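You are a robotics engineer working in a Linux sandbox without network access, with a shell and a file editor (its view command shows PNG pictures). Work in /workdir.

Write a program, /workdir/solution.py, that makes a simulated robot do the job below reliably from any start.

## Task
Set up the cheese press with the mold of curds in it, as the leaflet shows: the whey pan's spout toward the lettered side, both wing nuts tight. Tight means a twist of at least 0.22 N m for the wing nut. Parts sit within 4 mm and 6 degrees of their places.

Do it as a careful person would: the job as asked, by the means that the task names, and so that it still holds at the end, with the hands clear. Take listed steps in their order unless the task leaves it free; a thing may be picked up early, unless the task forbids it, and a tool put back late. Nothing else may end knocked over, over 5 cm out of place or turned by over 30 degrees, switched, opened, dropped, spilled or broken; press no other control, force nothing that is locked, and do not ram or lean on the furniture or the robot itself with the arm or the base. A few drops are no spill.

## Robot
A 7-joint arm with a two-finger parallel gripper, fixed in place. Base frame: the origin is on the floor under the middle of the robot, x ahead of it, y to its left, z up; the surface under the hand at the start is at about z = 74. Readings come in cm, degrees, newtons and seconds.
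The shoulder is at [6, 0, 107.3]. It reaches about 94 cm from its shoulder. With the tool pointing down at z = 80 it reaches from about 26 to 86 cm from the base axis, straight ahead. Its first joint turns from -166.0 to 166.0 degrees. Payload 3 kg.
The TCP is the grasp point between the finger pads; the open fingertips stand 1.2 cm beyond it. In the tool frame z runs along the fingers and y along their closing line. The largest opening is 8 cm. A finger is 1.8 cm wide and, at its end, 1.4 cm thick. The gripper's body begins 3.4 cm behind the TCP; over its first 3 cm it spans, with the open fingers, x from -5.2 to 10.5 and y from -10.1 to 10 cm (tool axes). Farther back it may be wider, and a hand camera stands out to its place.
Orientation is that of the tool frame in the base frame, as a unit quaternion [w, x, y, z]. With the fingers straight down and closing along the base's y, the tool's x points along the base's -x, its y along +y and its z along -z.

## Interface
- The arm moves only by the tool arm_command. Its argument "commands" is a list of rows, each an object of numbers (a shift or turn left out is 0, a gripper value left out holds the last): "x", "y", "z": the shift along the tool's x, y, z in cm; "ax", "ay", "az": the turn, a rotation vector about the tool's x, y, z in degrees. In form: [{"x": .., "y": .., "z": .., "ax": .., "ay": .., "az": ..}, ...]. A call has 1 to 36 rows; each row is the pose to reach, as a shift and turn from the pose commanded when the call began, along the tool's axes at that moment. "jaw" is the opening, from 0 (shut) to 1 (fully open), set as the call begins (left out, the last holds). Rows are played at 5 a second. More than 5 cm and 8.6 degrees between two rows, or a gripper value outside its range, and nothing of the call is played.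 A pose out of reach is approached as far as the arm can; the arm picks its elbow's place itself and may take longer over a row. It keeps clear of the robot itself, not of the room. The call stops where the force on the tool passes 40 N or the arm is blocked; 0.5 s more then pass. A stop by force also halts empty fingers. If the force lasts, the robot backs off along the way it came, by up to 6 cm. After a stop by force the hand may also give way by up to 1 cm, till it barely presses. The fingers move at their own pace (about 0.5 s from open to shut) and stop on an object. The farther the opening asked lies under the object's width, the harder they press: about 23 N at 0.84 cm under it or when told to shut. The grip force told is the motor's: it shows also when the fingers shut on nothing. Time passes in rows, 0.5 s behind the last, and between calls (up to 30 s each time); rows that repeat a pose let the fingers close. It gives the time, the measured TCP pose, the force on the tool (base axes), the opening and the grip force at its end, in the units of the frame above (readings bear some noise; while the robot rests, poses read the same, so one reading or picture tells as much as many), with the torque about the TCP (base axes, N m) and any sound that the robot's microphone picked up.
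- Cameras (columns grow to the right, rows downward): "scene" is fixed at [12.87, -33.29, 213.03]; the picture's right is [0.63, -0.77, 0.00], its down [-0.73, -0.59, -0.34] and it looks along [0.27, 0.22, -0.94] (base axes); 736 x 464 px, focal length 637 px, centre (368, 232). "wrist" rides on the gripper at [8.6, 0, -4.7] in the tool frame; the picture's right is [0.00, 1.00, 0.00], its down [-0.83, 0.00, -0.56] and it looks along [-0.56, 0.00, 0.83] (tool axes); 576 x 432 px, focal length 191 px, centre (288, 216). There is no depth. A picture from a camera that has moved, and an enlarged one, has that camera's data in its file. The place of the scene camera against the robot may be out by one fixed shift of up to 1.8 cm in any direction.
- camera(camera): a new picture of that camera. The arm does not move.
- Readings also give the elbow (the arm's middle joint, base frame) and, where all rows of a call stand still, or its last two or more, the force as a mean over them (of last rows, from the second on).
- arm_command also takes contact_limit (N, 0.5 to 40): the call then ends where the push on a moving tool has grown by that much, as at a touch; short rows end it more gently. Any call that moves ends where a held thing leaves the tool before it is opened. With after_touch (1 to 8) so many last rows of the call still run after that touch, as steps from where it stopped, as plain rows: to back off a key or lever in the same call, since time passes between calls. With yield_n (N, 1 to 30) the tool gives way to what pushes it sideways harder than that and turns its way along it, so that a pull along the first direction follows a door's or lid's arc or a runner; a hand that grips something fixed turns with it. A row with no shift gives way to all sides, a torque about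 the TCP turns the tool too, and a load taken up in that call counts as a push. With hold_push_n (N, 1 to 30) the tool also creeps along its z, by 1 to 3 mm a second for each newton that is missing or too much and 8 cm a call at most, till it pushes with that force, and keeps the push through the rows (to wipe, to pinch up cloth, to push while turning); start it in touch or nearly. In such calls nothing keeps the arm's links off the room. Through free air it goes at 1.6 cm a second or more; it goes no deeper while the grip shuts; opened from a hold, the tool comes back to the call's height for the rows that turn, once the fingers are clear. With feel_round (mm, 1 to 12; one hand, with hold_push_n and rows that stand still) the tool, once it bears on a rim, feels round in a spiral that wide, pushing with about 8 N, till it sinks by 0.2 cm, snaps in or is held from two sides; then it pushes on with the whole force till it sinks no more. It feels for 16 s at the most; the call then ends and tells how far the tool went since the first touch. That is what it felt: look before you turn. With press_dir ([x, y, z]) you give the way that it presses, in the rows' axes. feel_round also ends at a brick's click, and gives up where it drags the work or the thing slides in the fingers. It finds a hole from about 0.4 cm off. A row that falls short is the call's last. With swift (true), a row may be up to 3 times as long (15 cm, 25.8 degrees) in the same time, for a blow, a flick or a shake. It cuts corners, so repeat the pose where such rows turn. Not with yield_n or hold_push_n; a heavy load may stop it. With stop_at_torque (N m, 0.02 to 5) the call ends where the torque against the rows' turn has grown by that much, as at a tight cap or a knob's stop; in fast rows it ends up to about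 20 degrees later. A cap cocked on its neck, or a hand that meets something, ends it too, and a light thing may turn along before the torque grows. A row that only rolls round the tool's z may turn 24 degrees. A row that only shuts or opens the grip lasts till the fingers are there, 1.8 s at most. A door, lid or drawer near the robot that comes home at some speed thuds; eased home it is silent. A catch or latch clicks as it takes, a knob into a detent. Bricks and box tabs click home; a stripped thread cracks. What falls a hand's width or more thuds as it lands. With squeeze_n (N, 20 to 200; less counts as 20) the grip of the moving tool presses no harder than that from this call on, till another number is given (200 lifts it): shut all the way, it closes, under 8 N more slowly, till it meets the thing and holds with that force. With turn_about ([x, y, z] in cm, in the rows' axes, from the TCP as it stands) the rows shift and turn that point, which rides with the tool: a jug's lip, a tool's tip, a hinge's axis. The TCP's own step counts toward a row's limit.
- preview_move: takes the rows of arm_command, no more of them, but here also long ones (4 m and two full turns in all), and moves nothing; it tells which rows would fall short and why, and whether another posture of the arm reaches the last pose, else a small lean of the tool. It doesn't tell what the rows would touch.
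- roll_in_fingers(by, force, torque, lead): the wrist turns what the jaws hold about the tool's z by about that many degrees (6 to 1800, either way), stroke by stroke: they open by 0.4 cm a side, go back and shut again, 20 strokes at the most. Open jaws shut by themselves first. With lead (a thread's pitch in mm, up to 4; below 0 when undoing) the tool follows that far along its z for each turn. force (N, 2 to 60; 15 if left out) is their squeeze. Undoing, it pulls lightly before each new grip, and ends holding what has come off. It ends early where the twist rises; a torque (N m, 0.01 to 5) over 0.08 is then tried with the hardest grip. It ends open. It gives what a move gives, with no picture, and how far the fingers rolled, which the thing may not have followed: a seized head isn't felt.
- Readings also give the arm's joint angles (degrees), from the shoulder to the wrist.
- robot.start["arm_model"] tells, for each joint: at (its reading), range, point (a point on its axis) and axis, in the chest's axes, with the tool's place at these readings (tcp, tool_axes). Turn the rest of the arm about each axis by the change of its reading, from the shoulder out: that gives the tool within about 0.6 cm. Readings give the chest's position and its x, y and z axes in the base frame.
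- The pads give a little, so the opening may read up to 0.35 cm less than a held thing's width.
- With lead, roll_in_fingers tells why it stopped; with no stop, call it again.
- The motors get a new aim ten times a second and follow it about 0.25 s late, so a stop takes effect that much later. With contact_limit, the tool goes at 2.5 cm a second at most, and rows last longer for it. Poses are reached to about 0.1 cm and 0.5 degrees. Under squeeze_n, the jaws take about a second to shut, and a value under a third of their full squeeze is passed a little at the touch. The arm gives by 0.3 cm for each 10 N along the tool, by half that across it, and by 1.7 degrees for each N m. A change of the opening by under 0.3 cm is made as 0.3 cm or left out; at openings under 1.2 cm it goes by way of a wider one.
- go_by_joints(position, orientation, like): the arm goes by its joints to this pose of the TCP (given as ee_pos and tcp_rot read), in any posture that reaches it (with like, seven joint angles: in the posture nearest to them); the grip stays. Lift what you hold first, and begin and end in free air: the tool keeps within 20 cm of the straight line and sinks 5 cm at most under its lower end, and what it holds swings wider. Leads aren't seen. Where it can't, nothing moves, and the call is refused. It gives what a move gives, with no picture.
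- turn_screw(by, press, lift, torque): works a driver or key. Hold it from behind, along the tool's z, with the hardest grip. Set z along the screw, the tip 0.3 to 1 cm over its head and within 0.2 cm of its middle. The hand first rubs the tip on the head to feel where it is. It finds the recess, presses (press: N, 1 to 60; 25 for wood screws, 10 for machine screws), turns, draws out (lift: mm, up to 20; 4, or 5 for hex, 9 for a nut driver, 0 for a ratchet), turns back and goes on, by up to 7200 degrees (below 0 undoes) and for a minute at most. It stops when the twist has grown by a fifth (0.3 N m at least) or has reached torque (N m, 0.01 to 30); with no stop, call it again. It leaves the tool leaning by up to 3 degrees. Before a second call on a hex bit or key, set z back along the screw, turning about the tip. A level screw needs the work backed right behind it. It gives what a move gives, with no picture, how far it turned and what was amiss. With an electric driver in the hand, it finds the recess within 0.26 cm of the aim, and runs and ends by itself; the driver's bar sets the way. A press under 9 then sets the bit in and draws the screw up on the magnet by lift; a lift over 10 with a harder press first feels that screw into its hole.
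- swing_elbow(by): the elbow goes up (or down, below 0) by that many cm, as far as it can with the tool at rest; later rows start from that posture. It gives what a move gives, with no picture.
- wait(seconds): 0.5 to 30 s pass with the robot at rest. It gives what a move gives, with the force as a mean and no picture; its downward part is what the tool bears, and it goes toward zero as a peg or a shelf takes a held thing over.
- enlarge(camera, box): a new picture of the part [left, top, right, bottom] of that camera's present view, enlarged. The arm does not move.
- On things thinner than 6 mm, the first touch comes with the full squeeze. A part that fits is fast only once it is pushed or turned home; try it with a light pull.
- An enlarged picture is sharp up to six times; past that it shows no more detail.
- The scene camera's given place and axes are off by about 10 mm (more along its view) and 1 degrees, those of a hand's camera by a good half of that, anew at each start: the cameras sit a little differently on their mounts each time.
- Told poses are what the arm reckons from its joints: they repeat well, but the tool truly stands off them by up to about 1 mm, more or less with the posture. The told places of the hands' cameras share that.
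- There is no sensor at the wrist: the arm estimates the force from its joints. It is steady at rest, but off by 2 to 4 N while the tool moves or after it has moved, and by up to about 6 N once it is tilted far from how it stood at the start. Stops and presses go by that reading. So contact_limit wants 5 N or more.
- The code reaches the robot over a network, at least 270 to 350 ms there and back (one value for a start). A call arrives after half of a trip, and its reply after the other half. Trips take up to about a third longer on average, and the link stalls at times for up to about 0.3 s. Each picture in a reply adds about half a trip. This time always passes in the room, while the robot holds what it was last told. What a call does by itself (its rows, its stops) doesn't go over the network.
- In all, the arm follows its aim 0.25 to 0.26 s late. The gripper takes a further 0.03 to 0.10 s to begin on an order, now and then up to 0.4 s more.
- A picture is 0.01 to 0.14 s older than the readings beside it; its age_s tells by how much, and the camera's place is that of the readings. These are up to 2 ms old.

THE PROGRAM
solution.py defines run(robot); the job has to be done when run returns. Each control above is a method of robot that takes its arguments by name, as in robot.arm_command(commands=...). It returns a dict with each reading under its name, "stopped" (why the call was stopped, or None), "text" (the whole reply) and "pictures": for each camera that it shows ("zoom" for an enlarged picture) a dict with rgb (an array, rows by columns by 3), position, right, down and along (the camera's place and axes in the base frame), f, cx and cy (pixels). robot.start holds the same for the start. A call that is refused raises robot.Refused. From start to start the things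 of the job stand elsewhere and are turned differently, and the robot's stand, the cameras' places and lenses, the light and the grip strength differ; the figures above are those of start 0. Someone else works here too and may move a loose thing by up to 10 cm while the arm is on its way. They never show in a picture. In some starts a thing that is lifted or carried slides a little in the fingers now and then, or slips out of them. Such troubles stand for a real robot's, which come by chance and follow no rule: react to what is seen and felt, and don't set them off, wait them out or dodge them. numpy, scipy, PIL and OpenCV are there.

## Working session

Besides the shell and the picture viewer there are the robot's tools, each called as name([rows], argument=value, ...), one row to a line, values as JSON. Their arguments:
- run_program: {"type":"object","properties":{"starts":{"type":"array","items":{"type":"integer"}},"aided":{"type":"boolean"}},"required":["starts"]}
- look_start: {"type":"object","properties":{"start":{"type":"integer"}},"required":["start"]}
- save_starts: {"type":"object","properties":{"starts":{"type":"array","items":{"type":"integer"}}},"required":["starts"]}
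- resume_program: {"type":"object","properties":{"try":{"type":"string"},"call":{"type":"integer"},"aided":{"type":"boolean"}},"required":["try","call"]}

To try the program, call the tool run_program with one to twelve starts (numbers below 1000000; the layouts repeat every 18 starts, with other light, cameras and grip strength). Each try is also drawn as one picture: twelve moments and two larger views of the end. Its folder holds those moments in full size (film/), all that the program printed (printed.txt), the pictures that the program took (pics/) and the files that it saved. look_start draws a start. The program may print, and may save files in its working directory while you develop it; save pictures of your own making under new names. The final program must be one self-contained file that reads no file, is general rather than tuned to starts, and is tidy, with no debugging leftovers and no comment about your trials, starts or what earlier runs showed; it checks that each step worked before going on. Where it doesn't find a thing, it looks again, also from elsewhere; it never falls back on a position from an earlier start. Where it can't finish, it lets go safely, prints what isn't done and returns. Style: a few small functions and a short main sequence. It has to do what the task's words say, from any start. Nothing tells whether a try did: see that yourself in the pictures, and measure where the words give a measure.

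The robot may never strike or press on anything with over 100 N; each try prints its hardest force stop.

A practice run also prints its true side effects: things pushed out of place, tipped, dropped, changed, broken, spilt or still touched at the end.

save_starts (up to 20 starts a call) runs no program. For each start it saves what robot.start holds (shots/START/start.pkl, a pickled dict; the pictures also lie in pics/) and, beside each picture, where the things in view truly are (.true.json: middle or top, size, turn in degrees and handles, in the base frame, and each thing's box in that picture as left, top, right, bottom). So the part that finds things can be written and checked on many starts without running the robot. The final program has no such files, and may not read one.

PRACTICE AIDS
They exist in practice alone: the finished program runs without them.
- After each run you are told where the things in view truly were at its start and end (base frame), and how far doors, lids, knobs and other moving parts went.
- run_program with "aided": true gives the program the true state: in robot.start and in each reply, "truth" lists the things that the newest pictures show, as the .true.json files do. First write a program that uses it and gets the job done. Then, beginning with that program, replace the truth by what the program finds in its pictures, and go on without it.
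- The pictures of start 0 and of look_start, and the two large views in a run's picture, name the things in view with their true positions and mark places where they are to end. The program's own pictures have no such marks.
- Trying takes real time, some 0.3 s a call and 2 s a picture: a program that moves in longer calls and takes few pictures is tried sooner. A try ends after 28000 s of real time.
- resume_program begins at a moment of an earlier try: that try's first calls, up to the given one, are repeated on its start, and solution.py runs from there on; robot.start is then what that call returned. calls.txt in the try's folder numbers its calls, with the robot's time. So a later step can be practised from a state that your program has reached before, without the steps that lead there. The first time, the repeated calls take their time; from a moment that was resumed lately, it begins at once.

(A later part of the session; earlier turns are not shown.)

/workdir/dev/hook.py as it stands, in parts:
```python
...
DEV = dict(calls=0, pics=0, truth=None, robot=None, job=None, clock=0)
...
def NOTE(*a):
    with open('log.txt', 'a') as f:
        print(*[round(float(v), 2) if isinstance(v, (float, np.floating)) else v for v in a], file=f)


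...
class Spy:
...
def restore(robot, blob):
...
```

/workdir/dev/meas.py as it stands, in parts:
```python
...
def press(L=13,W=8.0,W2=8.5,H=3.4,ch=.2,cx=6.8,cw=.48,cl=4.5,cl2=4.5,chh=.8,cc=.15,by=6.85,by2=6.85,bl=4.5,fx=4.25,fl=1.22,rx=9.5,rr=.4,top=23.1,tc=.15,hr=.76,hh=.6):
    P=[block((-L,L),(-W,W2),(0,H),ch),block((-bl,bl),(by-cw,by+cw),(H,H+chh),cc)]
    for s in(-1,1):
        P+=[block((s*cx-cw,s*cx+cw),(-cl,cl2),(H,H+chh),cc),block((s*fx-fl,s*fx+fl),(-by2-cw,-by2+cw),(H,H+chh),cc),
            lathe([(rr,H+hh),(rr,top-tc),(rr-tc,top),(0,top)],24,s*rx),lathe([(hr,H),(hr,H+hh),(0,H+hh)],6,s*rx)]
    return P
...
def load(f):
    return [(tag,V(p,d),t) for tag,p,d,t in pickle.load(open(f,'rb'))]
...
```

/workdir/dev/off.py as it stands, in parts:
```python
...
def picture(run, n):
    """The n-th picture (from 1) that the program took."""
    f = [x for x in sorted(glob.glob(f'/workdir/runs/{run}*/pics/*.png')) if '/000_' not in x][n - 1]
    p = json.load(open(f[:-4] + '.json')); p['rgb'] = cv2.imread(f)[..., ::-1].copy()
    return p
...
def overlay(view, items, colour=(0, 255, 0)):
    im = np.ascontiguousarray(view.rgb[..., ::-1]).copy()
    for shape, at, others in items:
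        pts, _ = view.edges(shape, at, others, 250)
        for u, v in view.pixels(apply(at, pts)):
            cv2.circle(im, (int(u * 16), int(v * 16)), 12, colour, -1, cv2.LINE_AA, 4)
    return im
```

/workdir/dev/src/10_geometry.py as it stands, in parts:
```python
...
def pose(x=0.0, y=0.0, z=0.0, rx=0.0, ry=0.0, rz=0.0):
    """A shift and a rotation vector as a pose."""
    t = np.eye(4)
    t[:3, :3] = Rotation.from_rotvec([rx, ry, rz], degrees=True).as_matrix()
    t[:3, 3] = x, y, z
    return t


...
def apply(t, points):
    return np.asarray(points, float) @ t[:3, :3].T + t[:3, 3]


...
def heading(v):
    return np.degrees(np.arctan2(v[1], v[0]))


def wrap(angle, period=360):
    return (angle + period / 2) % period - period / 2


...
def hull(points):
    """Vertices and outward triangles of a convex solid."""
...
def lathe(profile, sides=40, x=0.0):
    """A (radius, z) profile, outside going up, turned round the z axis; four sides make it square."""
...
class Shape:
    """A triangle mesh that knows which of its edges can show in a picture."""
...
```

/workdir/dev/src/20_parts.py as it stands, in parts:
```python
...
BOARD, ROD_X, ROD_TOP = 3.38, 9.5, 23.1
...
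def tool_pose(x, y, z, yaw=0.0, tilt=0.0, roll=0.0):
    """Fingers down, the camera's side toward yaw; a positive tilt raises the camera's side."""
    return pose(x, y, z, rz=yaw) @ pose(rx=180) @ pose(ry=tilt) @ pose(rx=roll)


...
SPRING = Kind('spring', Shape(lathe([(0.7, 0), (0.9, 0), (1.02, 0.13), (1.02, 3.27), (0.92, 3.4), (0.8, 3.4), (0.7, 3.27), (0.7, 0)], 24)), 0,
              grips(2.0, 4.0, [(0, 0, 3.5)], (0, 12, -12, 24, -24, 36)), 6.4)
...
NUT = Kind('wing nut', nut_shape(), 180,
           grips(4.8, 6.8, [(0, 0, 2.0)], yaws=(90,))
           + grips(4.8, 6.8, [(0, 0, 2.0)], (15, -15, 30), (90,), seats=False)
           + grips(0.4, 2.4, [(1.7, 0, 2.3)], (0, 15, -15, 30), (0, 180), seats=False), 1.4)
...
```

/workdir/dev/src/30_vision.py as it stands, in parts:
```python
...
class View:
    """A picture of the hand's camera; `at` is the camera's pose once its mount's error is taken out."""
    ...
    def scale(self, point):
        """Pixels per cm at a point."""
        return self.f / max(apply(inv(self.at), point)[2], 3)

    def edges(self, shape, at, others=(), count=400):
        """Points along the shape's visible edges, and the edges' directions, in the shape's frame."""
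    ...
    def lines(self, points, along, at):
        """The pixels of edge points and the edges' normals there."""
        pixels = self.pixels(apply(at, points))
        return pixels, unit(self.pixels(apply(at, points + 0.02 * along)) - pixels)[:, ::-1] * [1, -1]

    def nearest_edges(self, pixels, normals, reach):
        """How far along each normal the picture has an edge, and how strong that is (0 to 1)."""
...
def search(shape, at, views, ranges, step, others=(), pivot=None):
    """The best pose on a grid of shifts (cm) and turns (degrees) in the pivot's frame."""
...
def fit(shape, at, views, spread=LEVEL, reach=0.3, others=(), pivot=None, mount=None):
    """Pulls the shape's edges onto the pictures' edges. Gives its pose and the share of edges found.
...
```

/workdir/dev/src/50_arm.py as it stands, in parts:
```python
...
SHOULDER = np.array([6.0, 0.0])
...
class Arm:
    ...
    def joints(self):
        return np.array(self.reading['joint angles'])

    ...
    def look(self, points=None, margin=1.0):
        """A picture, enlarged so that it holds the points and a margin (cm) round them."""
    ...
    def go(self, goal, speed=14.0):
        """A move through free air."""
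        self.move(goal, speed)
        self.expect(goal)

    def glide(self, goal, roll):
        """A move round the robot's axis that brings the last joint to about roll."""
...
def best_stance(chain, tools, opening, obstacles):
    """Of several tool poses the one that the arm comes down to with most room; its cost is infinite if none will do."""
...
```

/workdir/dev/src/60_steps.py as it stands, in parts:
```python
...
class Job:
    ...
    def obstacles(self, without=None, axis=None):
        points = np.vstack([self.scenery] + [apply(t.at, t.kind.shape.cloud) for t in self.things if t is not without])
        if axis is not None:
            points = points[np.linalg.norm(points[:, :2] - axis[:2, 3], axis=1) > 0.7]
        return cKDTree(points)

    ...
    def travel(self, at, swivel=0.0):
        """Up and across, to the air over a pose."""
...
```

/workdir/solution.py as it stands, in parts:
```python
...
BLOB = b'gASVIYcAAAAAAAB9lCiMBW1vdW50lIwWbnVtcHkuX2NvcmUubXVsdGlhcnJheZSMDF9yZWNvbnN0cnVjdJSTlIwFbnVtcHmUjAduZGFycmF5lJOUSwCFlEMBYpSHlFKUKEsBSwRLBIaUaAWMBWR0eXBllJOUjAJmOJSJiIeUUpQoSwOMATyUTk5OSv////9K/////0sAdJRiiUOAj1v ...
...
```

```bash
cd /workdir && cat dev/hook.py dev/main1.py dev/main4.py dev/off.py dev/build.py dev/grid.py
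```

```text
# ================================================================ development only
import pickle, time, base64, traceback
np.set_printoptions(precision=2, suppress=True, linewidth=200)
DEV = dict(calls=0, pics=0, truth=None, robot=None, job=None, clock=0)
NAMES = {'cheese press': PRESS, 'whey pan': PAN, 'cheese mold': MOLD, 'follower disc': FOLLOWER, 'pusher block': PUSHER,
         'pressure bar': PRESSURE_BAR, 'press spring': SPRING, 'top bar': TOP_BAR, 'wing nut': NUT}


def NOTE(*a):
    with open('log.txt', 'a') as f:
        print(*[round(float(v), 2) if isinstance(v, (float, np.floating)) else v for v in a], file=f)


def true_pose(t):
    at = pose(*t['centre'][:2], t['foot_top_z'][0], rz=t['yaw'])
    return at @ pose(0, {'cheese press': -0.25, 'whey pan': 1.65}.get(t['name'], 0))


class Spy:
    def __init__(self, robot):
        self._r, self.start, self.Refused = robot, robot.start, robot.Refused
        DEV['truth'] = robot.start.get('truth')

    def __getattr__(self, name):
        def call(**k):
            try:
                r = getattr(self._r, name)(**k)
            except self._r.Refused as e:
                NOTE('   REFUSED', name, e)
                raise
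            DEV['calls'] += 1
            if r.get('truth'):
                DEV['truth'] = r['truth']
            if r.get('pictures'):
                DEV['pics'] += 1
                for p in r['pictures'].values():
                    p['n'] = DEV['pics']
            if 'ee_pos' in r:
                DEV['clock'], DEV['width'] = r['clock'], r['grip_width']
                o = {a: (round(b, 2) if isinstance(b, float) else b) for a, b in k.items() if a not in ('commands', 'position', 'orientation', 'like')}
                d = np.array(list(k['commands'][-1].values())) if 'commands' in k else ''
                NOTE(f"   #{DEV['calls']} {r['clock']:.0f}s", name[:3], len(k.get('commands', [])), d, o or '', '->', np.array(r['ee_pos']), 'F', np.array(r['contact_force']).round(1),
                     'M', np.array(r['moment']), 'w', r['grip_width'], r['finger_force'], np.round(r['joint angles']).astype(int) if name == 'go_by_joints' or len(k.get('commands', [])) > 7 else round(r['joint angles'][6]),
                     (r['stopped'] or '').replace('the force on the tool changed by as much as was asked', 'TOUCH')[:60], [l for l in r['text'].split('\n') if ':' not in l[:45] or 'sound' in l or 'heard' in l] or '')
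            return r
        return call


_view_init = View.__init__
def _vi(self, picture, mount, opening):
    _view_init(self, picture, mount, opening)
    self.n = picture.get('n', 0)
View.__init__ = _vi


def overlay(view, items, name):
    im = np.ascontiguousarray(view.rgb[..., ::-1]).copy()
    for shape, at, others in items:
        pts, _ = view.edges(shape, at, others, 250)
        for u, v in view.pixels(apply(at, pts)):
            cv2.circle(im, (int(u * 16), int(v * 16)), 12, (0, 255, 0), -1, cv2.LINE_AA, 4)
    cv2.imwrite(name, im)


_fit = fit
def fit(shape, at, views, spread=LEVEL, reach=0.3, others=(), pivot=None, mount=None):
    now, q = _fit(shape, at, views, spread, reach, others, pivot, mount)
    if DEV.get('quiet'):
        return now, q
    name = next((n for n, k in NAMES.items() if k.shape is shape), 'other')
    ts = [t for t in DEV['truth'] or [] if t['name'] == name]
    err = ''
    if ts:
        t = min(ts, key=lambda t: np.linalg.norm(true_pose(t)[:3, 3] - now[:3, 3]))
        err = ('err', now[:3, 3] - true_pose(t)[:3, 3], round(wrap(heading(now[:2, 0]) - t['yaw'], NAMES[name].period or 1e-9), 1), 'true tilt', t['tilt'])
    p = at if pivot is None else pivot
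    NOTE(f' fit p{views[-1].n}', name, 'q', q, 'at', now[:3, 3], 'tilt', np.degrees(np.arccos(min(1, now[2, 2]))), 'moved', unpose(inv(p) @ now @ inv(at) @ p), *err,
         *(('mount', unpose(mount)) if mount is not None else ()))
    DEV['ov'] = DEV.get('ov', 0) + 1
    with open('fits.pkl', 'ab') as f:
        pickle.dump(dict(name=name, at=now, n=views[-1].n, width=DEV.get('width', 8), mount=inv(views[-1].told) @ views[-1].at, spread=spread, pivot=p, q=q), f)
    overlay(views[-1], [(shape, now, others)], f"ov{views[-1].n:03d}_{DEV['ov']:03d}_{name.split()[-1]}.jpg")
    return now, q


_sight = Job.sight
def sight(self, thing, shift, turn):
    if shift > 5:
        self.arm.look()
        ts = [t for t in DEV['truth'] if NAMES.get(t['name']) is thing.kind]
        thing.at = min((true_pose(t) for t in ts), key=lambda at: np.linalg.norm(at[:3, 3] - thing.at[:3, 3]))
        self.arm.go(raised(self.arm.at, 8))
        shift, turn = 0.5, 3
    return _sight(self, thing, shift, turn)
Job.sight = sight


def from_truth(job):
    for t in DEV['truth']:
        if t['name'] in NAMES:
            kind, at = NAMES[t['name']], true_pose(t)
            if not any(o.kind is kind and near(o.at, at, 3, 999) for o in job.things):
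                job.things.append(Thing(kind, at))
        if t['name'] == 'leaflet':
            u, v = np.meshgrid(np.arange(-21, 21.1, 1), np.linspace(0, 1, 30))
            job.scenery = apply(true_pose(t), np.c_[u.ravel(), -9.6 + 13.5 * v.ravel(), 26.5 * v.ravel()])
    job.press = next(t for t in job.things if t.kind is PRESS)


def checkpoint(job, tag):
    state = dict(mount=job.arm.mount, bias=job.arm.bias, scenery=job.scenery, things=[(t.kind.name, t.at, t.seated) for t in job.things],
                 held=job.things.index(job.held) if job.held else None, hold=job.hold, calls=DEV['calls'], at=job.arm.at,
                 start={k: v for k, v in job.arm.robot.start.items() if k in ('arm_model', 'chest position')}, f=job.arm.lens['f'])
    pickle.dump(state, open(f'cp_{tag}.pkl', 'wb'))
    NOTE('== checkpoint', tag, 'call', DEV['calls'], 'clock', DEV['clock'], 'real', round(time.time() - DEV['t0']))


def restore(robot, blob):
    s = pickle.loads(base64.b64decode(blob))
    reading = robot.wait(seconds=0.5)
    robot.start = {**reading, **s['start'], 'pictures': robot.camera(camera='wrist')['pictures']}
    job = Job(robot)
    job.arm.mount[:], job.arm.bias, job.scenery, job.hold = s['mount'], s['bias'], s['scenery'], s['hold']
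    kinds = {k.name: k for k in NAMES.values()}
    job.things = [Thing(kinds[n], at, seated) for n, at, seated in s['things']]
    job.press = next(t for t in job.things if t.kind is PRESS)
    job.held = None if s['held'] is None else job.things[s['held']]
    return job
def run(robot):
    DEV['t0'] = time.time()
    robot = Spy(robot)
    job = Job(robot)
    try:
        from_truth(job)
        job.calibrate()
        from_truth(job)
        checkpoint(job, 'cal')
        for n, step in enumerate(STEPS[:8]):
            job.install(*step)
            checkpoint(job, n)
        kind, x, z = STEPS[8]
        seat = job.press.at @ pose(x, 0, z)
        thing = next(t for t in job.things if t.kind is NUT)
        grip, pick, put = job.choose(thing, seat)
        job.pick(thing, grip, pick)
        job.travel(put.at, put.swivel)
        job.inspect()
        job.arm.go(job.carry_to(seat, 3))
        job.inspect()
        job.arm.go(job.carry_to(seat, 2))
        checkpoint(job, 'nut')
    except Exception:
        NOTE(traceback.format_exc())
        print(traceback.format_exc()[-300:])
def run(robot):
    DEV['t0'] = time.time()
    robot = Spy(robot)
    job = restore(robot, BLOB); arm = job.arm; nut = job.held
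    def nut_state(spread):
        v = arm.look(apply(nut.at, NUT.shape.points), 1)
        nut.at, q = fit(NUT.shape, nut.at, [v], np.array(spread), 0.3)
        NOTE('  NUT', [(t['centre'], t['foot_top_z'], t['yaw'], t['tilt']) for t in DEV['truth'] if t['name'] in ('wing nut', 'top bar', 'cheese press') and t['centre'][2] > 80], 'in tool', (inv(arm.at) @ nut.at)[:3, 3])
    try:
        seat = job.press.at @ pose(-ROD_X, 0, 21.8)
        arm.play([(0, 0, 0, 0, 0, -20 * (i + 1)) for i in range(8)])
        job.inspect()
        arm.go(job.carry_to(seat, 1.7))
        arm.move(job.carry_to(seat, 0), 1.0, contact_limit=5)
        for k in range(24):
            hold = job.hold if k == 0 else inv(arm.at) @ nut.at
            stop = arm.play([(0, 0, (0.1 if k == 0 else 0.06) * (i + 1) / 12, 0, 0, 15 * (i + 1)) for i in range(12)] + [(0, 0, 0.1 if k == 0 else 0.06, 0, 0, 180)] * 2, stop_at_torque=0.3)
            nut.at = arm.at @ hold
            nut_state([0.1, 0.1, 0.1, 0.3, 0.3, 3])
            if stop or arm.width < 4: break
            arm.fingers(6.8)
            arm.play([(0, 0, 0, 0, 0, -22.5 * (i + 1)) for i in range(8)])
            nut_state([0.1, 0.1, 0.1, 0.3, 0.3, 3])
            level = pose(*nut.at[:3, 3], rz=heading(nut.at[:2, 0]))
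            arm.go(min((level @ pose(rz=t) @ NUT.grips[0].at for t in (0, 180)), key=lambda g: np.abs(g - arm.at).sum()))
            arm.fingers(0)
            if arm.width < 4: break
        checkpoint(job, 'tight')
    except Exception:
        NOTE(traceback.format_exc())
        print(traceback.format_exc()[-300:])
"""Offline access to the sources."""
import glob, pickle, json, os, sys
exec(''.join(open(f).read() for f in sorted(glob.glob('/workdir/dev/src/*.py'))))
np.set_printoptions(precision=2, suppress=True, linewidth=200)
NAMES = {'cheese press': PRESS, 'whey pan': PAN, 'cheese mold': MOLD, 'follower disc': FOLLOWER, 'pusher block': PUSHER,
         'pressure bar': PRESSURE_BAR, 'press spring': SPRING, 'top bar': TOP_BAR, 'wing nut': NUT}
KINDS = {k.name: k for k in NAMES.values()}
def true_pose(t):
    at = pose(*t['centre'][:2], t['foot_top_z'][0], rz=t['yaw'])
    return at @ pose(0, {'cheese press': -0.25, 'whey pan': 1.65}.get(t['name'], 0))
def load_job(path):
    s = pickle.load(open(path, 'rb'))
    job = Job.__new__(Job)
    job.chain = Chain(s['start']); job.scenery = s['scenery']; job.held = None; job.hold = s['hold']
    job.things = [Thing(KINDS[n], at, seated) for n, at, seated in s['things']]
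    job.press = next(t for t in job.things if t.kind is PRESS)
    return job, s
def picture(run, n):
    """The n-th picture (from 1) that the program took."""
    f = [x for x in sorted(glob.glob(f'/workdir/runs/{run}*/pics/*.png')) if '/000_' not in x][n - 1]
    p = json.load(open(f[:-4] + '.json')); p['rgb'] = cv2.imread(f)[..., ::-1].copy()
    return p
def fits(run):
    out = []
    with open(glob.glob(f'/workdir/runs/{run}*/fits.pkl')[0], 'rb') as f:
        while True:
            try: out.append(pickle.load(f))
            except EOFError: return out
def overlay(view, items, colour=(0, 255, 0)):
    im = np.ascontiguousarray(view.rgb[..., ::-1]).copy()
    for shape, at, others in items:
        pts, _ = view.edges(shape, at, others, 250)
        for u, v in view.pixels(apply(at, pts)):
            cv2.circle(im, (int(u * 16), int(v * 16)), 12, colour, -1, cv2.LINE_AA, 4)
    return im
"""build.py [main.py [checkpoint.pkl]] : solution.py from the sources, with the development hook if a main is given."""
import sys, glob, base64
text = ''.join(open(f).read() for f in sorted(glob.glob('/workdir/dev/src/*.py')))
if len(sys.argv) > 1:
    text += open('/workdir/dev/hook.py').read()
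    if len(sys.argv) > 2:
        text += '\nBLOB = %r\n' % base64.b64encode(open(sys.argv[2], 'rb').read())
    text += '\n' + open(sys.argv[1]).read()
open('/workdir/solution.py', 'w').write(text)
compile(text, 'solution.py', 'exec')
print(text.count('\n'), 'lines')
import sys, cv2, numpy as np
out,cols,sc=sys.argv[1],int(sys.argv[2]),float(sys.argv[3])
ims=[]
for f in sys.argv[4:]:
    im=cv2.imread(f); im=cv2.resize(im,None,fx=sc,fy=sc,interpolation=cv2.INTER_AREA if sc<1 else cv2.INTER_CUBIC)
    cv2.putText(im,f.split('/')[-1][:-4],(3,14),0,0.45,(0,255,255),1); ims.append(im)
h=max(i.shape[0] for i in ims); w=max(i.shape[1] for i in ims)
ims=[cv2.copyMakeBorder(i,0,h-i.shape[0],0,w-i.shape[1],0) for i in ims]
while len(ims)%cols: ims.append(np.zeros_like(ims[0]))
cv2.imwrite(out,np.vstack([np.hstack(ims[i:i+cols]) for i in range(0,len(ims),cols)]))
```

View /workdir/start0/pics/000_scene.png

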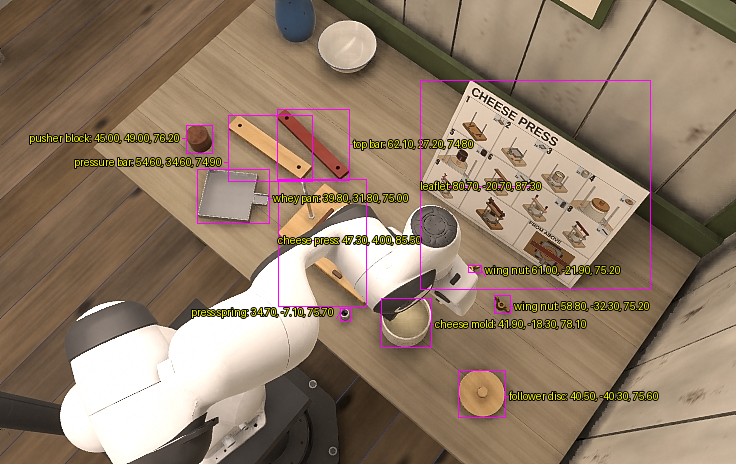

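```bash
cd /workdir && ls runs runs/017_start0 runs/017_start0/pics | head -100; cat dev/t1.py; cat dev/collect.py; tail -30 runs/017_start0/log.txt | cut -c1-260
```

```text
runs:
002_start1
003_start3
003_start4
004_start3
004_start4
005_start4
006_start4
007_start4
008_start3
009_start0
010_start0
011_start0
012_start0
013_start0
014_start0
015_start0
016_start0
017_start0

runs/017_start0:
calls.txt
cp_tight.pkl
film
film.png
fits.pkl
log.txt
ov002_001_nut.jpg
ov003_002_nut.jpg
ov004_003_nut.jpg
ov005_004_nut.jpg
ov006_005_nut.jpg
ov007_006_nut.jpg
ov008_007_nut.jpg
ov009_008_nut.jpg
ov010_009_nut.jpg
ov011_010_nut.jpg
ov012_011_nut.jpg
ov013_012_nut.jpg
ov014_013_nut.jpg
ov015_014_nut.jpg
ov016_015_nut.jpg
ov017_016_nut.jpg
ov018_017_nut.jpg
ov019_018_nut.jpg
ov020_019_nut.jpg
ov021_020_nut.jpg
ov022_021_nut.jpg
ov023_022_nut.jpg
ov024_023_nut.jpg
ov025_024_nut.jpg
ov026_025_nut.jpg
ov027_026_nut.jpg
ov028_027_nut.jpg
ov029_028_nut.jpg
ov030_029_nut.jpg
ov031_030_nut.jpg
ov032_031_nut.jpg
ov033_032_nut.jpg
ov034_033_nut.jpg
ov035_034_nut.jpg
pics
printed.txt
solution.py

runs/017_start0/pics:
253_wrist.json
253_wrist.png
255_zoom.json
255_zoom.png
259_zoom.json
259_zoom.png
263_zoom.json
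263_zoom.png
267_zoom.json
267_zoom.png
270_zoom.json
270_zoom.png
275_zoom.json
275_zoom.png
278_zoom.json
278_zoom.png
282_zoom.json
282_zoom.png
285_zoom.json
285_zoom.png
290_zoom.json
290_zoom.png
293_zoom.json
293_zoom.png
297_zoom.json
297_zoom.png
301_zoom.json
301_zoom.png
305_zoom.json
305_zoom.png
308_zoom.json
308_zoom.png
312_zoom.json
312_zoom.png
exec(open('/workdir/dev/off.py').read())
F=fits('015'); job,s=load_job('runs/015_start0/cp_nut.pkl')
def nutshape(p):
    r0,r1,h,hole,x1,x2,top,x3,z3,x4,z4,z5,t=p
    wing = [(0.7, h-0.02), (x1, top), (x2, top), (x3, z3), (x4, z4), (0.9, z5)]
    wings = [hull([(s * x, y, z) for x, z in wing for y in (-t, t)]) for s in (-1, 1)]
    return Shape(lathe([(hole, 0), (r0, 0), (r1, h), (hole, h), (hole, 0)], 32), *wings)
p=np.array([1.11,0.8,1.26,0.43,1.45,2.15,2.42,2.4,1.67,2.0,0.7,0.45,0.17])
data=[]
for run in '015','017':
  for f in [f for f in fits(run) if f['name']=='wing nut'][:(5 if run=='015' else 5)]:
    data.append([View(picture(run,f['n']),f['mount'],f['width']),f['at']])
for it in range(4):
    sh=nutshape(p)
    for d in data: d[1],q=fit(sh,d[1],[d[0]],np.array([.2,.2,.1,.2,.2,1]),0.15)
    def cost(p):
        sh=nutshape(p); tot=[]
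        for v,at in data:
            pts,al=v.edges(sh,at,(),200); px,n=v.lines(pts,al,at); sc=v.scale(at[:3,3]); o,st=v.nearest_edges(px,n,0.12*sc)
            tot.append(np.mean(st*np.exp(-(o/sc/0.03)**2)))
        return np.mean(tot)
    best=cost(p)
    for k in range(len(p)):
        for dlt in (0.06,-0.06,0.02,-0.02):
            while True:
                p2=p.copy(); p2[k]+=dlt; c=cost(p2)
                if c>best+1e-4: p,best=p2,c
                else: break
    print(best,p)
ims=[overlay(v,[(nutshape(p),at,())]) for v,at in (data[1],data[4])]
ims[1]=overlay(data[4][0],[(nutshape(p),data[4][1],()),(PRESS.shape,job.press.at,[(t.kind.shape,t.at) for t in job.things if t.kind is TOP_BAR])])
cv2.imwrite('dev/a.png',cv2.resize(np.hstack(ims),None,fx=1.5,fy=1.5,interpolation=cv2.INTER_CUBIC))
for v,at in data: print(unpose(inv(v.tool)@at@pose(rx=180))[:3], at[:3,3])
import numpy as np, cv2, pickle, time
from scipy.spatial.transform import Rotation as Ro
def LOG(*a): print(*a,file=open('log.txt','a'))
def pose(r):
    q=r['tcp_rot']; return np.array(r['ee_pos']),Ro.from_quat([*q[1:],q[0]]).as_matrix()
def down(psi,tilt=0,roll=0):
    a=np.radians(psi); R=np.array([[np.cos(a),np.sin(a),0],[np.sin(a),-np.cos(a),0],[0,0,-1]]).T
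    return R@Ro.from_rotvec(np.radians([roll,tilt,0])).as_matrix()
class A:
    def __init__(s,robot): s.r=robot; s.last=robot.start; s.log=[]
    def go(s,p,R):
        az=np.degrees(np.arctan2(p[1],p[0]-6)); psi=np.degrees(np.arctan2(R[1,0],R[0,0]))
        j7=(az-psi+180+209)%360-209
        q=Ro.from_matrix(R).as_quat(); t=time.time()
        try: s.last=s.r.go_by_joints(position=[float(x) for x in p],orientation=[float(q[3]),*map(float,q[:3])],like=[float(az),-10,0,130,0,55,float(np.clip(j7,-205,115))])
        except s.r.Refused as e: LOG('refused',p,e); return False
        p1,R1=pose(s.last)
        LOG('go',np.round(p1-p,2),np.round(np.degrees(Ro.from_matrix(R.T@R1).as_rotvec()),2),s.last['joint angles'],round(az),round(j7),s.last['stopped'],s.last['clock'],round(time.time()-t,1))
        return True
    def pic(s,tag,box=None,cam='wrist'):
        r=s.r.enlarge(camera=cam,box=[float(b) for b in box]) if box is not None else s.r.camera(camera=cam)
        p=list(r['pictures'].values())[0]
        s.log.append((tag,p,{k:v for k,v in s.last.items() if k!='pictures'},r.get('truth')))
        return p
    def zoom(s,tag,c,rad):
        p,R=pose(s.last); C=p+R@[8.57,0,-4.74]; M=R@np.array([[0,1,0],[-.827,0,-.562],[-.562,0,.827]]).T
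        X=M.T@(np.array(c)-C); u=191.4*X[:2]/X[2]+[288,216]; h=max(36,191.4*rad/X[2]*1.1); w=h*4/3
        h=min(h,216); w=min(w,288); u=np.clip(u,[w,h],[576-w,432-h])
        s.pic(tag,[u[0]-w,u[1]-h,u[0]+w,u[1]+h])
def run(robot):
    a=A(robot); T=robot.start['truth']
    pr=[t for t in T if t['name']=='cheese press'][0]; c=np.array(pr['centre']); az=np.degrees(np.arctan2(c[1],c[0]-6))
    e=lambda d: np.array([np.cos(np.radians(d)),np.sin(np.radians(d)),0])
    a.go(np.array([6,0,120])+42*e(az),down(az+180,20)); a.pic('survey'); a.pic('scene',cam='scene')
    a.pic('fing',[170,230,410,380]); 
    for d,tilt,z,back in [(0,0,106,0),(-90,0,104,0),(90,0,104,0),(180,0,106,0),(0,30,108,-3),(-90,25,108,-3),(90,25,108,-3),(0,-20,104,14),(45,0,115,3)]:
        if a.go(np.array([c[0],c[1],z])+back*e(az+180+d),down(az+180+d,tilt)): a.zoom('press',[c[0],c[1],82],17); a.zoom('press',[c[0],c[1],77],8)
    a.pic('scene',cam='scene')
    for t in T:
        if t['name'] in('cheese press','leaflet','bowl'): continue
        c=np.array(t['centre']); az=np.degrees(np.arctan2(c[1],c[0]-6))
        for d,tilt in [(0,0),(-90,0),(90,20),(170,0)]:
            if a.go(np.array([c[0],c[1],105.]),down(az+180+d,tilt)):
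                a.zoom(t['name'],c,max(t['size'])*.65)
    pickle.dump(a.log,open('log.pkl','wb'))
 fit p29 wing nut q 0.79 at [46.99 13.41 95.66] tilt 0.88 moved [-0.02  0.18  0.    0.    0.03 -1.41] err [ 0.09 -0.09 -0.04] -1.4 true tilt 0
  NUT [([47.2, 4.0, 85.5], [74.0, 97.1], -90.0, 0), ([47.0, 4.1, 95.0], [94.0, 96.0], -89.0, 1), ([46.9, 13.5, 96.9], [95.7, 98.1], -94.0, 0)] in tool [-0.04 -0.01  2.05]
   #100 508s arm 2 [0. 0. 0. 0. 0. 0.] {'jaw': 0.85} -> [46.97 13.5  97.64] F [-1.1 -0.4 -0.7] M [ 0.05 -0.09  0.05] w 6.77 0.0 20  
   #101 510s arm 8 [   0.    0.    0.    0.    0. -180.]  -> [46.84 13.57 97.63] F [-0.9 -0.8 -0.5] M [-0.03 -0.08  0.06] w 6.77 0.0 [  27  -12   -8  147   -3   45 -156]  
 fit p30 wing nut q 0.9 at [46.83 13.4  95.65] tilt 0.89 moved [ 0.02 -0.17 -0.01  0.    0.09  0.96] err [-0.07 -0.1  -0.05] -0.4 true tilt 0
  NUT [([47.2, 4.0, 85.5], [74.0, 97.1], -90.0, 0), ([47.0, 4.1, 95.0], [94.0, 96.0], -89.0, 1), ([46.9, 13.5, 96.9], [95.7, 98.1], -94.0, 0)] in tool [ 0.01 -0.01  2.01]
   #103 512s arm 1 [ 0.   -0.01  0.01  0.09  0.1   0.48]  -> [46.89 13.52 97.64] F [-1.  -1.2 -0.5] M [-0.01 -0.13  0.05] w 6.77 0.1 -155  
   #104 514s arm 2 [0. 0. 0. 0. 0. 0.] {'jaw': 0.0} -> [46.89 13.53 97.64] F [-1.2 -1.1 -0.5] M [ 0.01 -0.16  0.04] w 4.67 23.7 -155  
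   #105 518s arm 14 [  0.     0.     0.06   0.     0.   180.  ] {'stop_at_torque': 0.3} -> [46.98 13.52 97.57] F [ 4.8 -2.  -0.9] M [ 0.01 -0.03 -0.02] w 4.67 22.5 [  8 -12  11 148   3  44  20]  
 fit p31 wing nut q 0.82 at [47.   13.42 95.58] tilt 0.93 moved [ 0.03 -0.17 -0.    0.05 -0.05 -0.68] err [ 0.1  -0.08 -0.02] -1.1 true tilt 0
  NUT [([47.2, 4.0, 85.5], [74.0, 97.1], -90.0, 0), ([46.9, 4.1, 95.1], [93.9, 96.2], -89.0, 2), ([46.9, 13.5, 96.8], [95.6, 98.0], 86.0, 0)] in tool [-0.06 -0.01  2.07]
   #107 520s arm 2 [0. 0. 0. 0. 0. 0.] {'jaw': 0.85} -> [46.98 13.52 97.57] F [-0.3 -1.5 -0.8] M [ 0.02 -0.05 -0.03] w 6.77 0.1 20  
   #108 522s arm 8 [   0.    0.    0.    0.    0. -180.]  -> [46.88 13.61 97.56] F [ 0.3 -1.8 -0.4] M [0.11 0.06 0.11] w 6.77 0.1 [  26  -12   -8  148   -2   45 -156]  
 fit p32 wing nut q 0.82 at [46.81 13.41 95.6 ] tilt 0.89 moved [-0.02  0.19  0.02 -0.03 -0.1   0.46] err [-0.09 -0.09  0.  ] 0.4 true tilt 0
  NUT [([47.2, 4.0, 85.5], [74.0, 97.1], -90.0, 0), ([46.9, 4.1, 95.1], [93.9, 96.2], -89.0, 2), ([46.9, 13.5, 96.8], [95.6, 98.0], 85.0, 0)] in tool [-0.03  0.05  2.01]
   #110 524s arm 1 [-0.03  0.05  0.01 -0.14  0.02  0.16]  -> [46.81 13.5  97.56] F [ 0.4 -2.1 -0.1] M [0.12 0.1  0.1 ] w 6.77 0.0 -155  
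   #111 526s arm 2 [0. 0. 0. 0. 0. 0.] {'jaw': 0.0} -> [46.81 13.52 97.56] F [-1.5 -0.1  0.1] M [0.17 0.11 0.11] w 4.67 22.9 -156  
   #112 529s arm 14 [  0.     0.     0.06   0.     0.   180.  ] {'stop_at_torque': 0.3} -> [46.97 13.52 97.51] F [ 3.6 -1.2 -0.6] M [ 0.   -0.2  -0.01] w 4.67 23.9 [  8 -12  11 148   3  44  21]  
 fit p33 wing nut q 0.77 at [46.95 13.41 95.53] tilt 0.88 moved [-0.01  0.13 -0.01 -0.01  0.06 -1.63] err [ 0.05 -0.09 -0.07] -1.2 true tilt 0
  NUT [([47.2, 4.0, 85.5], [74.0, 97.1], -90.0, 0), ([46.9, 4.1, 95.1], [93.8, 96.3], -89.0, 2), ([46.9, 13.5, 96.8], [95.6, 98.0], -95.0, 0)] in tool [0.01 0.   2.05]
   #114 532s arm 2 [0. 0. 0. 0. 0. 0.] {'jaw': 0.85} -> [46.97 13.52 97.51] F [-1.1 -0.6 -0.7] M [-0.02 -0.17 -0.04] w 6.77 0.1 21  
   #115 534s arm 8 [   0.    0.    0.    0.    0. -180.]  -> [46.87 13.52 97.49] F [-0.3 -1.1 -0.6] M [-0.03 -0.04 -0.01] w 6.77 0.1 [  26  -12   -8  148   -2   44 -156]  
 fit p34 wing nut q 0.88 at [46.8  13.44 95.54] tilt 0.91 moved [-0.01 -0.15  0.01  0.01  0.1   1.14] err [-0.1  -0.06 -0.06] -0.1 true tilt 0
  NUT [([47.2, 4.0, 85.5], [74.0, 97.1], -90.0, 0), ([46.9, 4.1, 95.1], [93.8, 96.3], -89.0, 2), ([46.9, 13.5, 96.8], [95.6, 98.0], -95.0, 0)] in tool [-0.03 -0.01  2.01]
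   #117 536s arm 1 [-0.03 -0.01  0.01  0.02 -0.    0.47]  -> [46.87 13.53 97.49] F [-0.4 -1.5 -0.6] M [ 0.02 -0.03  0.  ] w 6.77 0.0 -155  
   #118 538s arm 2 [0. 0. 0. 0. 0. 0.] {'jaw': 0.0} -> [46.87 13.53 97.49] F [ 2.2  0.5 -0.6] M [ 0.01 -0.04 -0.02] w 4.67 22.7 -155  
   #119 542s arm 14 [  0.     0.     0.06   0.     0.   180.  ] {'stop_at_torque': 0.3} -> [46.9  13.53 97.44] F [-0.6 -1.8 -0.4] M [ 0.03 -0.05  0.06] w 4.67 23.1 [  8 -12  10 148   3  44  12] stopped in row 13: the torque grew by the amount asked; the  
 fit p35 wing nut q 0.82 at [46.98 13.42 95.43] tilt 0.88 moved [-0.   -0.12 -0.06  0.   -0.03 -0.62] err [ 0.08 -0.08 -0.07] -1.1 true tilt 0
  NUT [([47.2, 4.0, 85.5], [74.0, 97.1], -90.0, 0), ([47.0, 4.1, 95.1], [93.7, 96.5], -89.0, 3), ([46.9, 13.5, 96.7], [95.5, 97.9], 94.0, 0)] in tool [-0.11 -0.    2.09]
== checkpoint tight call 120 clock 542.0 real 276
```

```bash
cd /workdir && grep checkpoint runs/009_start0/log.txt && cat > dev/main5.py <<'EOF'
def run(robot):
    DEV['t0'] = time.time()
    robot = Spy(robot)
    job = restore(robot, BLOB); arm = job.arm
    data = []
    try:
        for tag, at, h, pts in [('rod', job.press.at @ pose(-ROD_X, 0, ROD_TOP), 2.2, np.array([[0, 0, 0], [0, 0, -1.5]])),
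                           ('nut', [t for t in job.things if t.kind is NUT][0].at, 4.2, NUT.shape.points),
                           ('spring', [t for t in job.things if t.kind is SPRING][0].at, 5.2, SPRING.shape.points)]:
            az = heading(at[:2, 3] - SHOULDER)
            yaw0 = heading(at[:2, 0]) + 90
            yaws = sorted([az + 180 + wrap(yaw0 + k * 90 - az - 180 - 50) + 50 for k in range(4)])
            for i, yaw in enumerate(yaws):
                goal = tool_pose(*at[:3, 3] + [0, 0, h + (4 if tag == 'spring' else 0)], yaw)
                if tag == 'spring' and i > 1: break
                if i == 0 or tag != 'rod':
                    job.travel(goal)
                    st = best_stance(job.chain, [goal], 8.0, job.obstacles())
                    if not np.isfinite(st.cost) and tag != 'rod': continue
                    arm.go(goal)
                else:
                    arm.glide(goal, arm.joints[6] - 90)
                arm.robot.wait(seconds=0.5)
                v = arm.look(apply(at, pts), 0.7)
                data.append((tag, at, v.n, arm.mount.copy(), arm.width, DEV['truth']))
    except Exception:
        NOTE(traceback.format_exc())
        print(traceback.format_exc()[-300:])
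    pickle.dump(data, open('data.pkl', 'wb'))
EOF
python3 dev/build.py dev/main5.py runs/009_start0/cp_cal.pkl
```

```text
== checkpoint cal call 17 clock 23.2 real 17
== checkpoint 0 call 37 clock 58.6 real 48
== checkpoint 1 call 58 clock 91.9 real 75
== checkpoint 2 call 79 clock 125.6 real 104
== checkpoint 3 call 100 clock 158.4 real 130
== checkpoint 4 call 121 clock 193.7 real 159
960 lines
```

resume_program(try="009_start0", call=17, aided=true)

```text
start 0: the program ran to its end; ended at 160 s after 54 calls; force stops 0; side effects: none; picture: runs/018_start0/film.png
truly, at the start (base frame, cm): cheese press middle [47.3, 4.0, 85.5], turned -90.0 degrees; whey pan middle [39.8, 31.8, 75.0], turned 33.0 degrees; cheese mold middle [41.9, -18.3, 78.1], turned -29.0 degrees; follower disc middle [40.5, -40.3, 75.6], turned 78.0 degrees; pusher block middle [45.0, 49.0, 76.2], turned 13.0 degrees; pressure bar middle [54.6, 34.6, 74.9], turned -88.0 degrees; press spring middle [34.7, -7.1, 75.7], turned 166.0 degrees; press spring middle [59.7, -9.7, 75.7], turned -70.0 degrees; top bar middle [62.1, 27.2, 74.8], turned -97.0 degrees; wing nut middle [61.0, -21.9, 75.2], turned 139.0 degrees; wing nut middle [58.8, -32.3, 75.2], turned -102.0 degrees; leaflet middle [80.7, -20.7, 87.3], turned -88.0 degrees
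truly, at the end (base frame, cm): cheese press middle [47.3, 4.0, 85.5], turned -90.0 degrees; whey pan middle [39.8, 31.8, 75.0], turned 33.0 degrees; cheese mold middle [41.9, -18.3, 78.1], turned -29.0 degrees; follower disc middle [40.5, -40.3, 75.6], turned 78.0 degrees; pusher block middle [45.0, 49.0, 76.2], turned 13.0 degrees; pressure bar middle [54.6, 34.6, 74.9], turned -88.0 degrees; press spring middle [34.7, -7.1, 75.7], turned 166.0 degrees; press spring middle [59.7, -9.7, 75.7], turned -70.0 degrees; top bar middle [62.1, 27.2, 74.8], turned -97.0 degrees; wing nut middle [61.0, -21.9, 75.2], turned 139.0 degrees; wing nut middle [58.8, -32.3, 75.2], turned -102.0 degrees
```

```bash
cd /workdir && ls runs/018_start0/pics/*.png && python3 dev/grid.py dev/a.png 3 0.85 $(ls runs/018_start0/pics/*zoom.png | head -9)
```

```text
runs/018_start0/pics/022_zoom.png
runs/018_start0/pics/024_wrist.png
runs/018_start0/pics/033_zoom.png
runs/018_start0/pics/037_zoom.png
runs/018_start0/pics/041_zoom.png
runs/018_start0/pics/045_zoom.png
runs/018_start0/pics/056_zoom.png
runs/018_start0/pics/062_zoom.png
runs/018_start0/pics/069_zoom.png
runs/018_start0/pics/076_zoom.png
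runs/018_start0/pics/086_zoom.png
runs/018_start0/pics/092_zoom.png
```

View /workdir/dev/a.png

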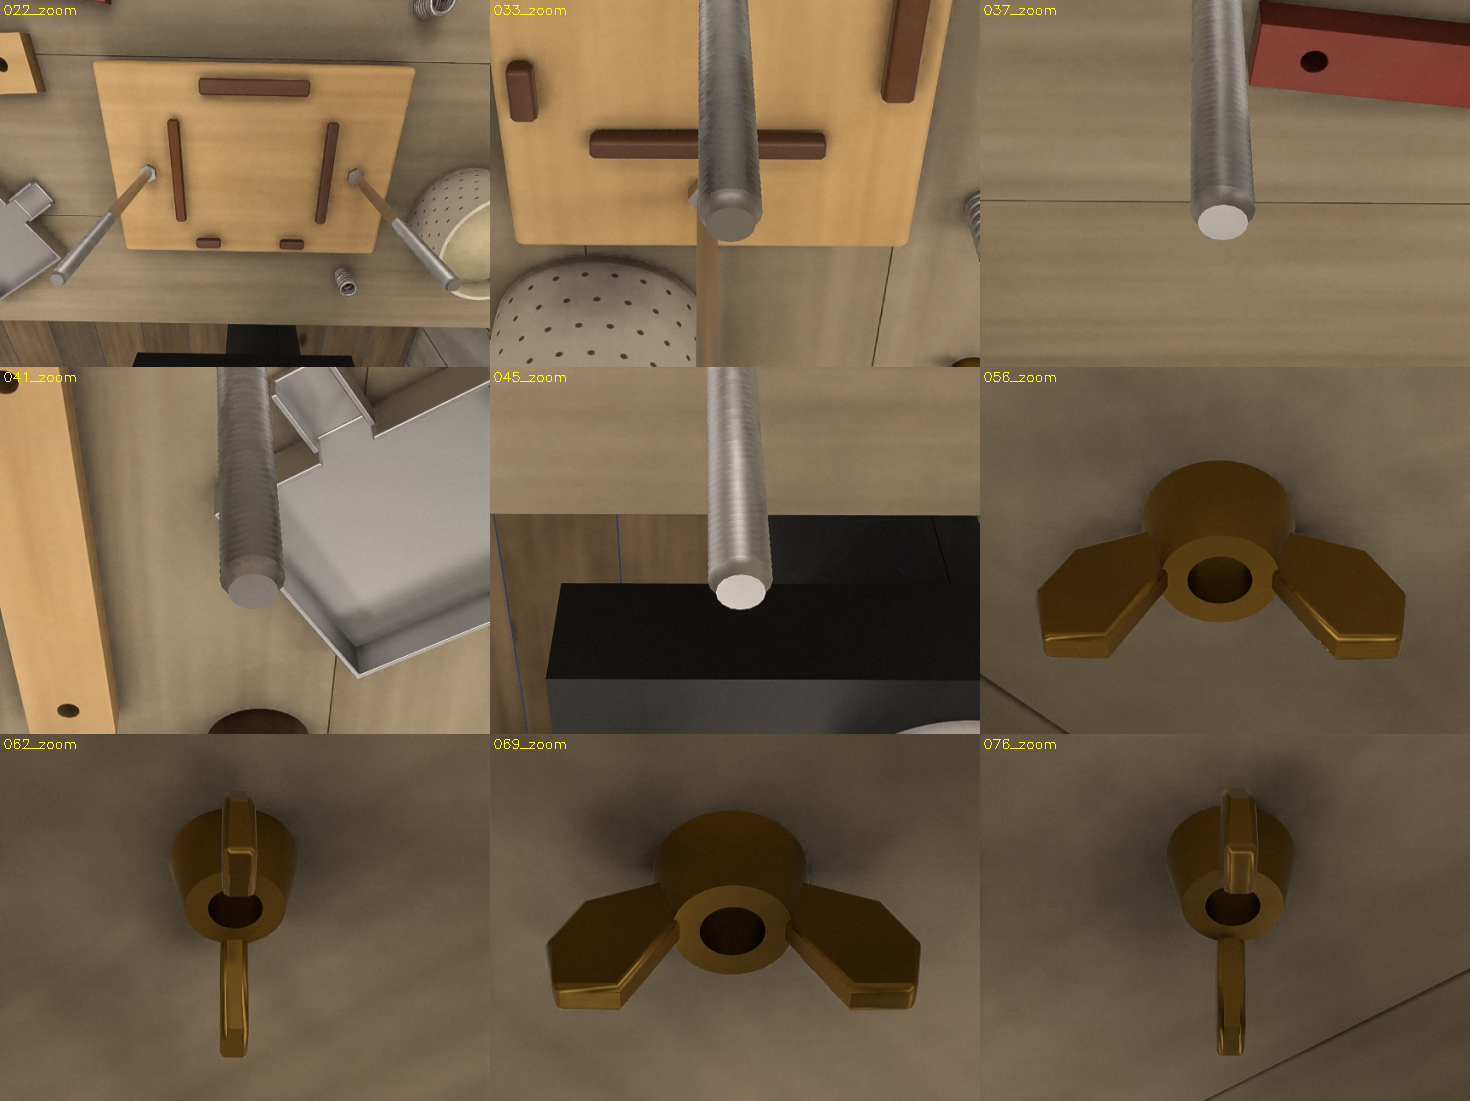

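```bash
cd /workdir && cat > dev/t1.py <<'EOF'
exec(open('/workdir/dev/off.py').read())
D=pickle.load(open('runs/018_start0/data.pkl','rb'))
V={}
for tag,at,n,mount,w,truth in D:
    V.setdefault(tag,[at,[]])[1].append(View(picture('018',n+1),mount,w))
def nutshape(p):
    r0,r1,h,hole,x1,x2,top,x3,z3,x4,z4,z5,t,x0=p
    wing = [(x0, h), (x1, top), (x2, top), (x3, z3), (x4, z4), (0.9, z5)]
    wings = [hull([(s * x, y, z) for x, z in wing for y in (-t, t)]) for s in (-1, 1)]
    return Shape(lathe([(hole, 0), (r0, 0), (r1, h), (hole, h), (hole, 0)], 32), *wings)
def rodshape(p):
    r,c,rt=p
    return Shape(lathe([(r,-4),(r,-c),(rt,0),(0,0)],32))
ims=[]
for tag,make,p in ('rod',rodshape,np.array([.4,.2,.3])),('nut',nutshape,np.array([1.11,0.8,1.26,0.43,1.45,2.15,2.42,2.4,1.67,2.0,0.7,0.45,0.17,0.7])):
    at,views=V[tag]; at0=at
    at=search(make(p),at,views,[.4,.4,0,0,0,3*(tag=='nut')],0.1)
    for it in range(4):
        sh=make(p)
        at,q=fit(sh,at,views,np.array([.3,.3,.3,0,0,3*(tag=='nut')]),0.15)
        ats=[fit(sh,at,[v],np.array([.03,.03,.03,0,0,1*(tag=='nut')]),0.1)[0] for v in views]
        def cost(p):
            sh=make(p); tot=[]
            for v,a in zip(views,ats):
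                pts,al=v.edges(sh,a,(),200); px,n=v.lines(pts,al,a); sc=v.scale(a[:3,3]); o,st=v.nearest_edges(px,n,0.1*sc)
                tot.append(np.mean(st*np.exp(-(o/sc/0.025)**2)))
            return np.mean(tot)
        best=cost(p)
        for k in range(len(p)):
            for dlt in (0.05,-0.05,0.015,-0.015):
                while True:
                    p2=p.copy(); p2[k]+=dlt; c=cost(p2)
                    if c>best+1e-3: p,best=p2,c
                    else: break
        print(tag,round(best,3),q,p,at[:3,3],at0[:3,3])
    for v in views:
        a,q=fit(make(p),at,[v],np.array([.3,.3,.3,0,0,1*(tag=='nut')]),0.1); b,_=fit(make(p),at,[v],np.array([.3,.3,0,0,0,1*(tag=='nut')]),0.1)
        print('  free',v.tool[:3,:3].T@(a-at)[:3,3],'level',v.tool[:3,:3].T@(b-at)[:3,3],round(q,2))
    ims+= [overlay(v,[(make(p),a,())]) for v,a in zip(views[:2],ats)]
cv2.imwrite('dev/a.png',np.vstack([np.hstack(ims[:2]),np.hstack(ims[2:])]))
EOF
time python3 dev/t1.py
```

```text
rod 0.857 0.9229037165641785 [0.4  0.23 0.3 ] [46.98 13.4  97.15] [47.04 13.44 97.1 ]
rod 0.859 0.9216429591178894 [0.4  0.23 0.3 ] [46.98 13.4  97.16] [47.04 13.44 97.1 ]
rod 0.859 0.9214856624603271 [0.4  0.23 0.3 ] [46.98 13.4  97.16] [47.04 13.44 97.1 ]
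rod 0.858 0.9216612577438354 [0.4  0.23 0.3 ] [46.98 13.4  97.16] [47.04 13.44 97.1 ]
  free [-0.04 -0.01  0.06] level [ 0.02 -0.01 -0.  ] 0.95
  free [-0.08  0.01  0.07] level [-0.01  0.    0.  ] 0.95
  free [-0.08 -0.    0.06] level [-0.01 -0.01 -0.  ] 0.89
  free [-0.1   0.01  0.09] level [ 0.    0.01 -0.  ] 0.91
nut 0.654 0.8500844240188599 [1.07 0.8  1.25 0.43 1.41 2.18 2.42 2.37 1.72 1.94 0.7  0.45 0.17 0.7 ] [ 60.92 -22.01  74.01] [ 61.  -21.9  74. ]
nut 0.693 0.872805118560791 [1.07 0.8  1.25 0.43 1.4  2.18 2.42 2.37 1.62 1.94 0.8  0.45 0.17 0.7 ] [ 60.92 -22.01  74.02] [ 61.  -21.9  74. ]
nut 0.696 0.8808315396308899 [1.07 0.8  1.25 0.43 1.41 2.18 2.42 2.37 1.62 1.94 0.8  0.45 0.17 0.7 ] [ 60.92 -22.    74.01] [ 61.  -21.9  74. ]
nut 0.696 0.8807439208030701 [1.07 0.8  1.25 0.43 1.41 2.18 2.42 2.37 1.62 1.94 0.82 0.45 0.17 0.7 ] [ 60.92 -22.    74.01] [ 61.  -21.9  74. ]
  free [-0.02 -0.01  0.03] level [ 0.01 -0.01 -0.  ] 0.94
  free [-0.02 -0.01  0.  ] level [-0.01 -0.01 -0.  ] 0.88
  free [ 0.03 -0.01 -0.04] level [-0.   -0.01 -0.  ] 0.92
  free [0.01 0.01 0.  ] level [ 0.02  0.01 -0.  ] 0.83
real	0m8.434s
user	0m8.156s
sys	0m0.220s
```

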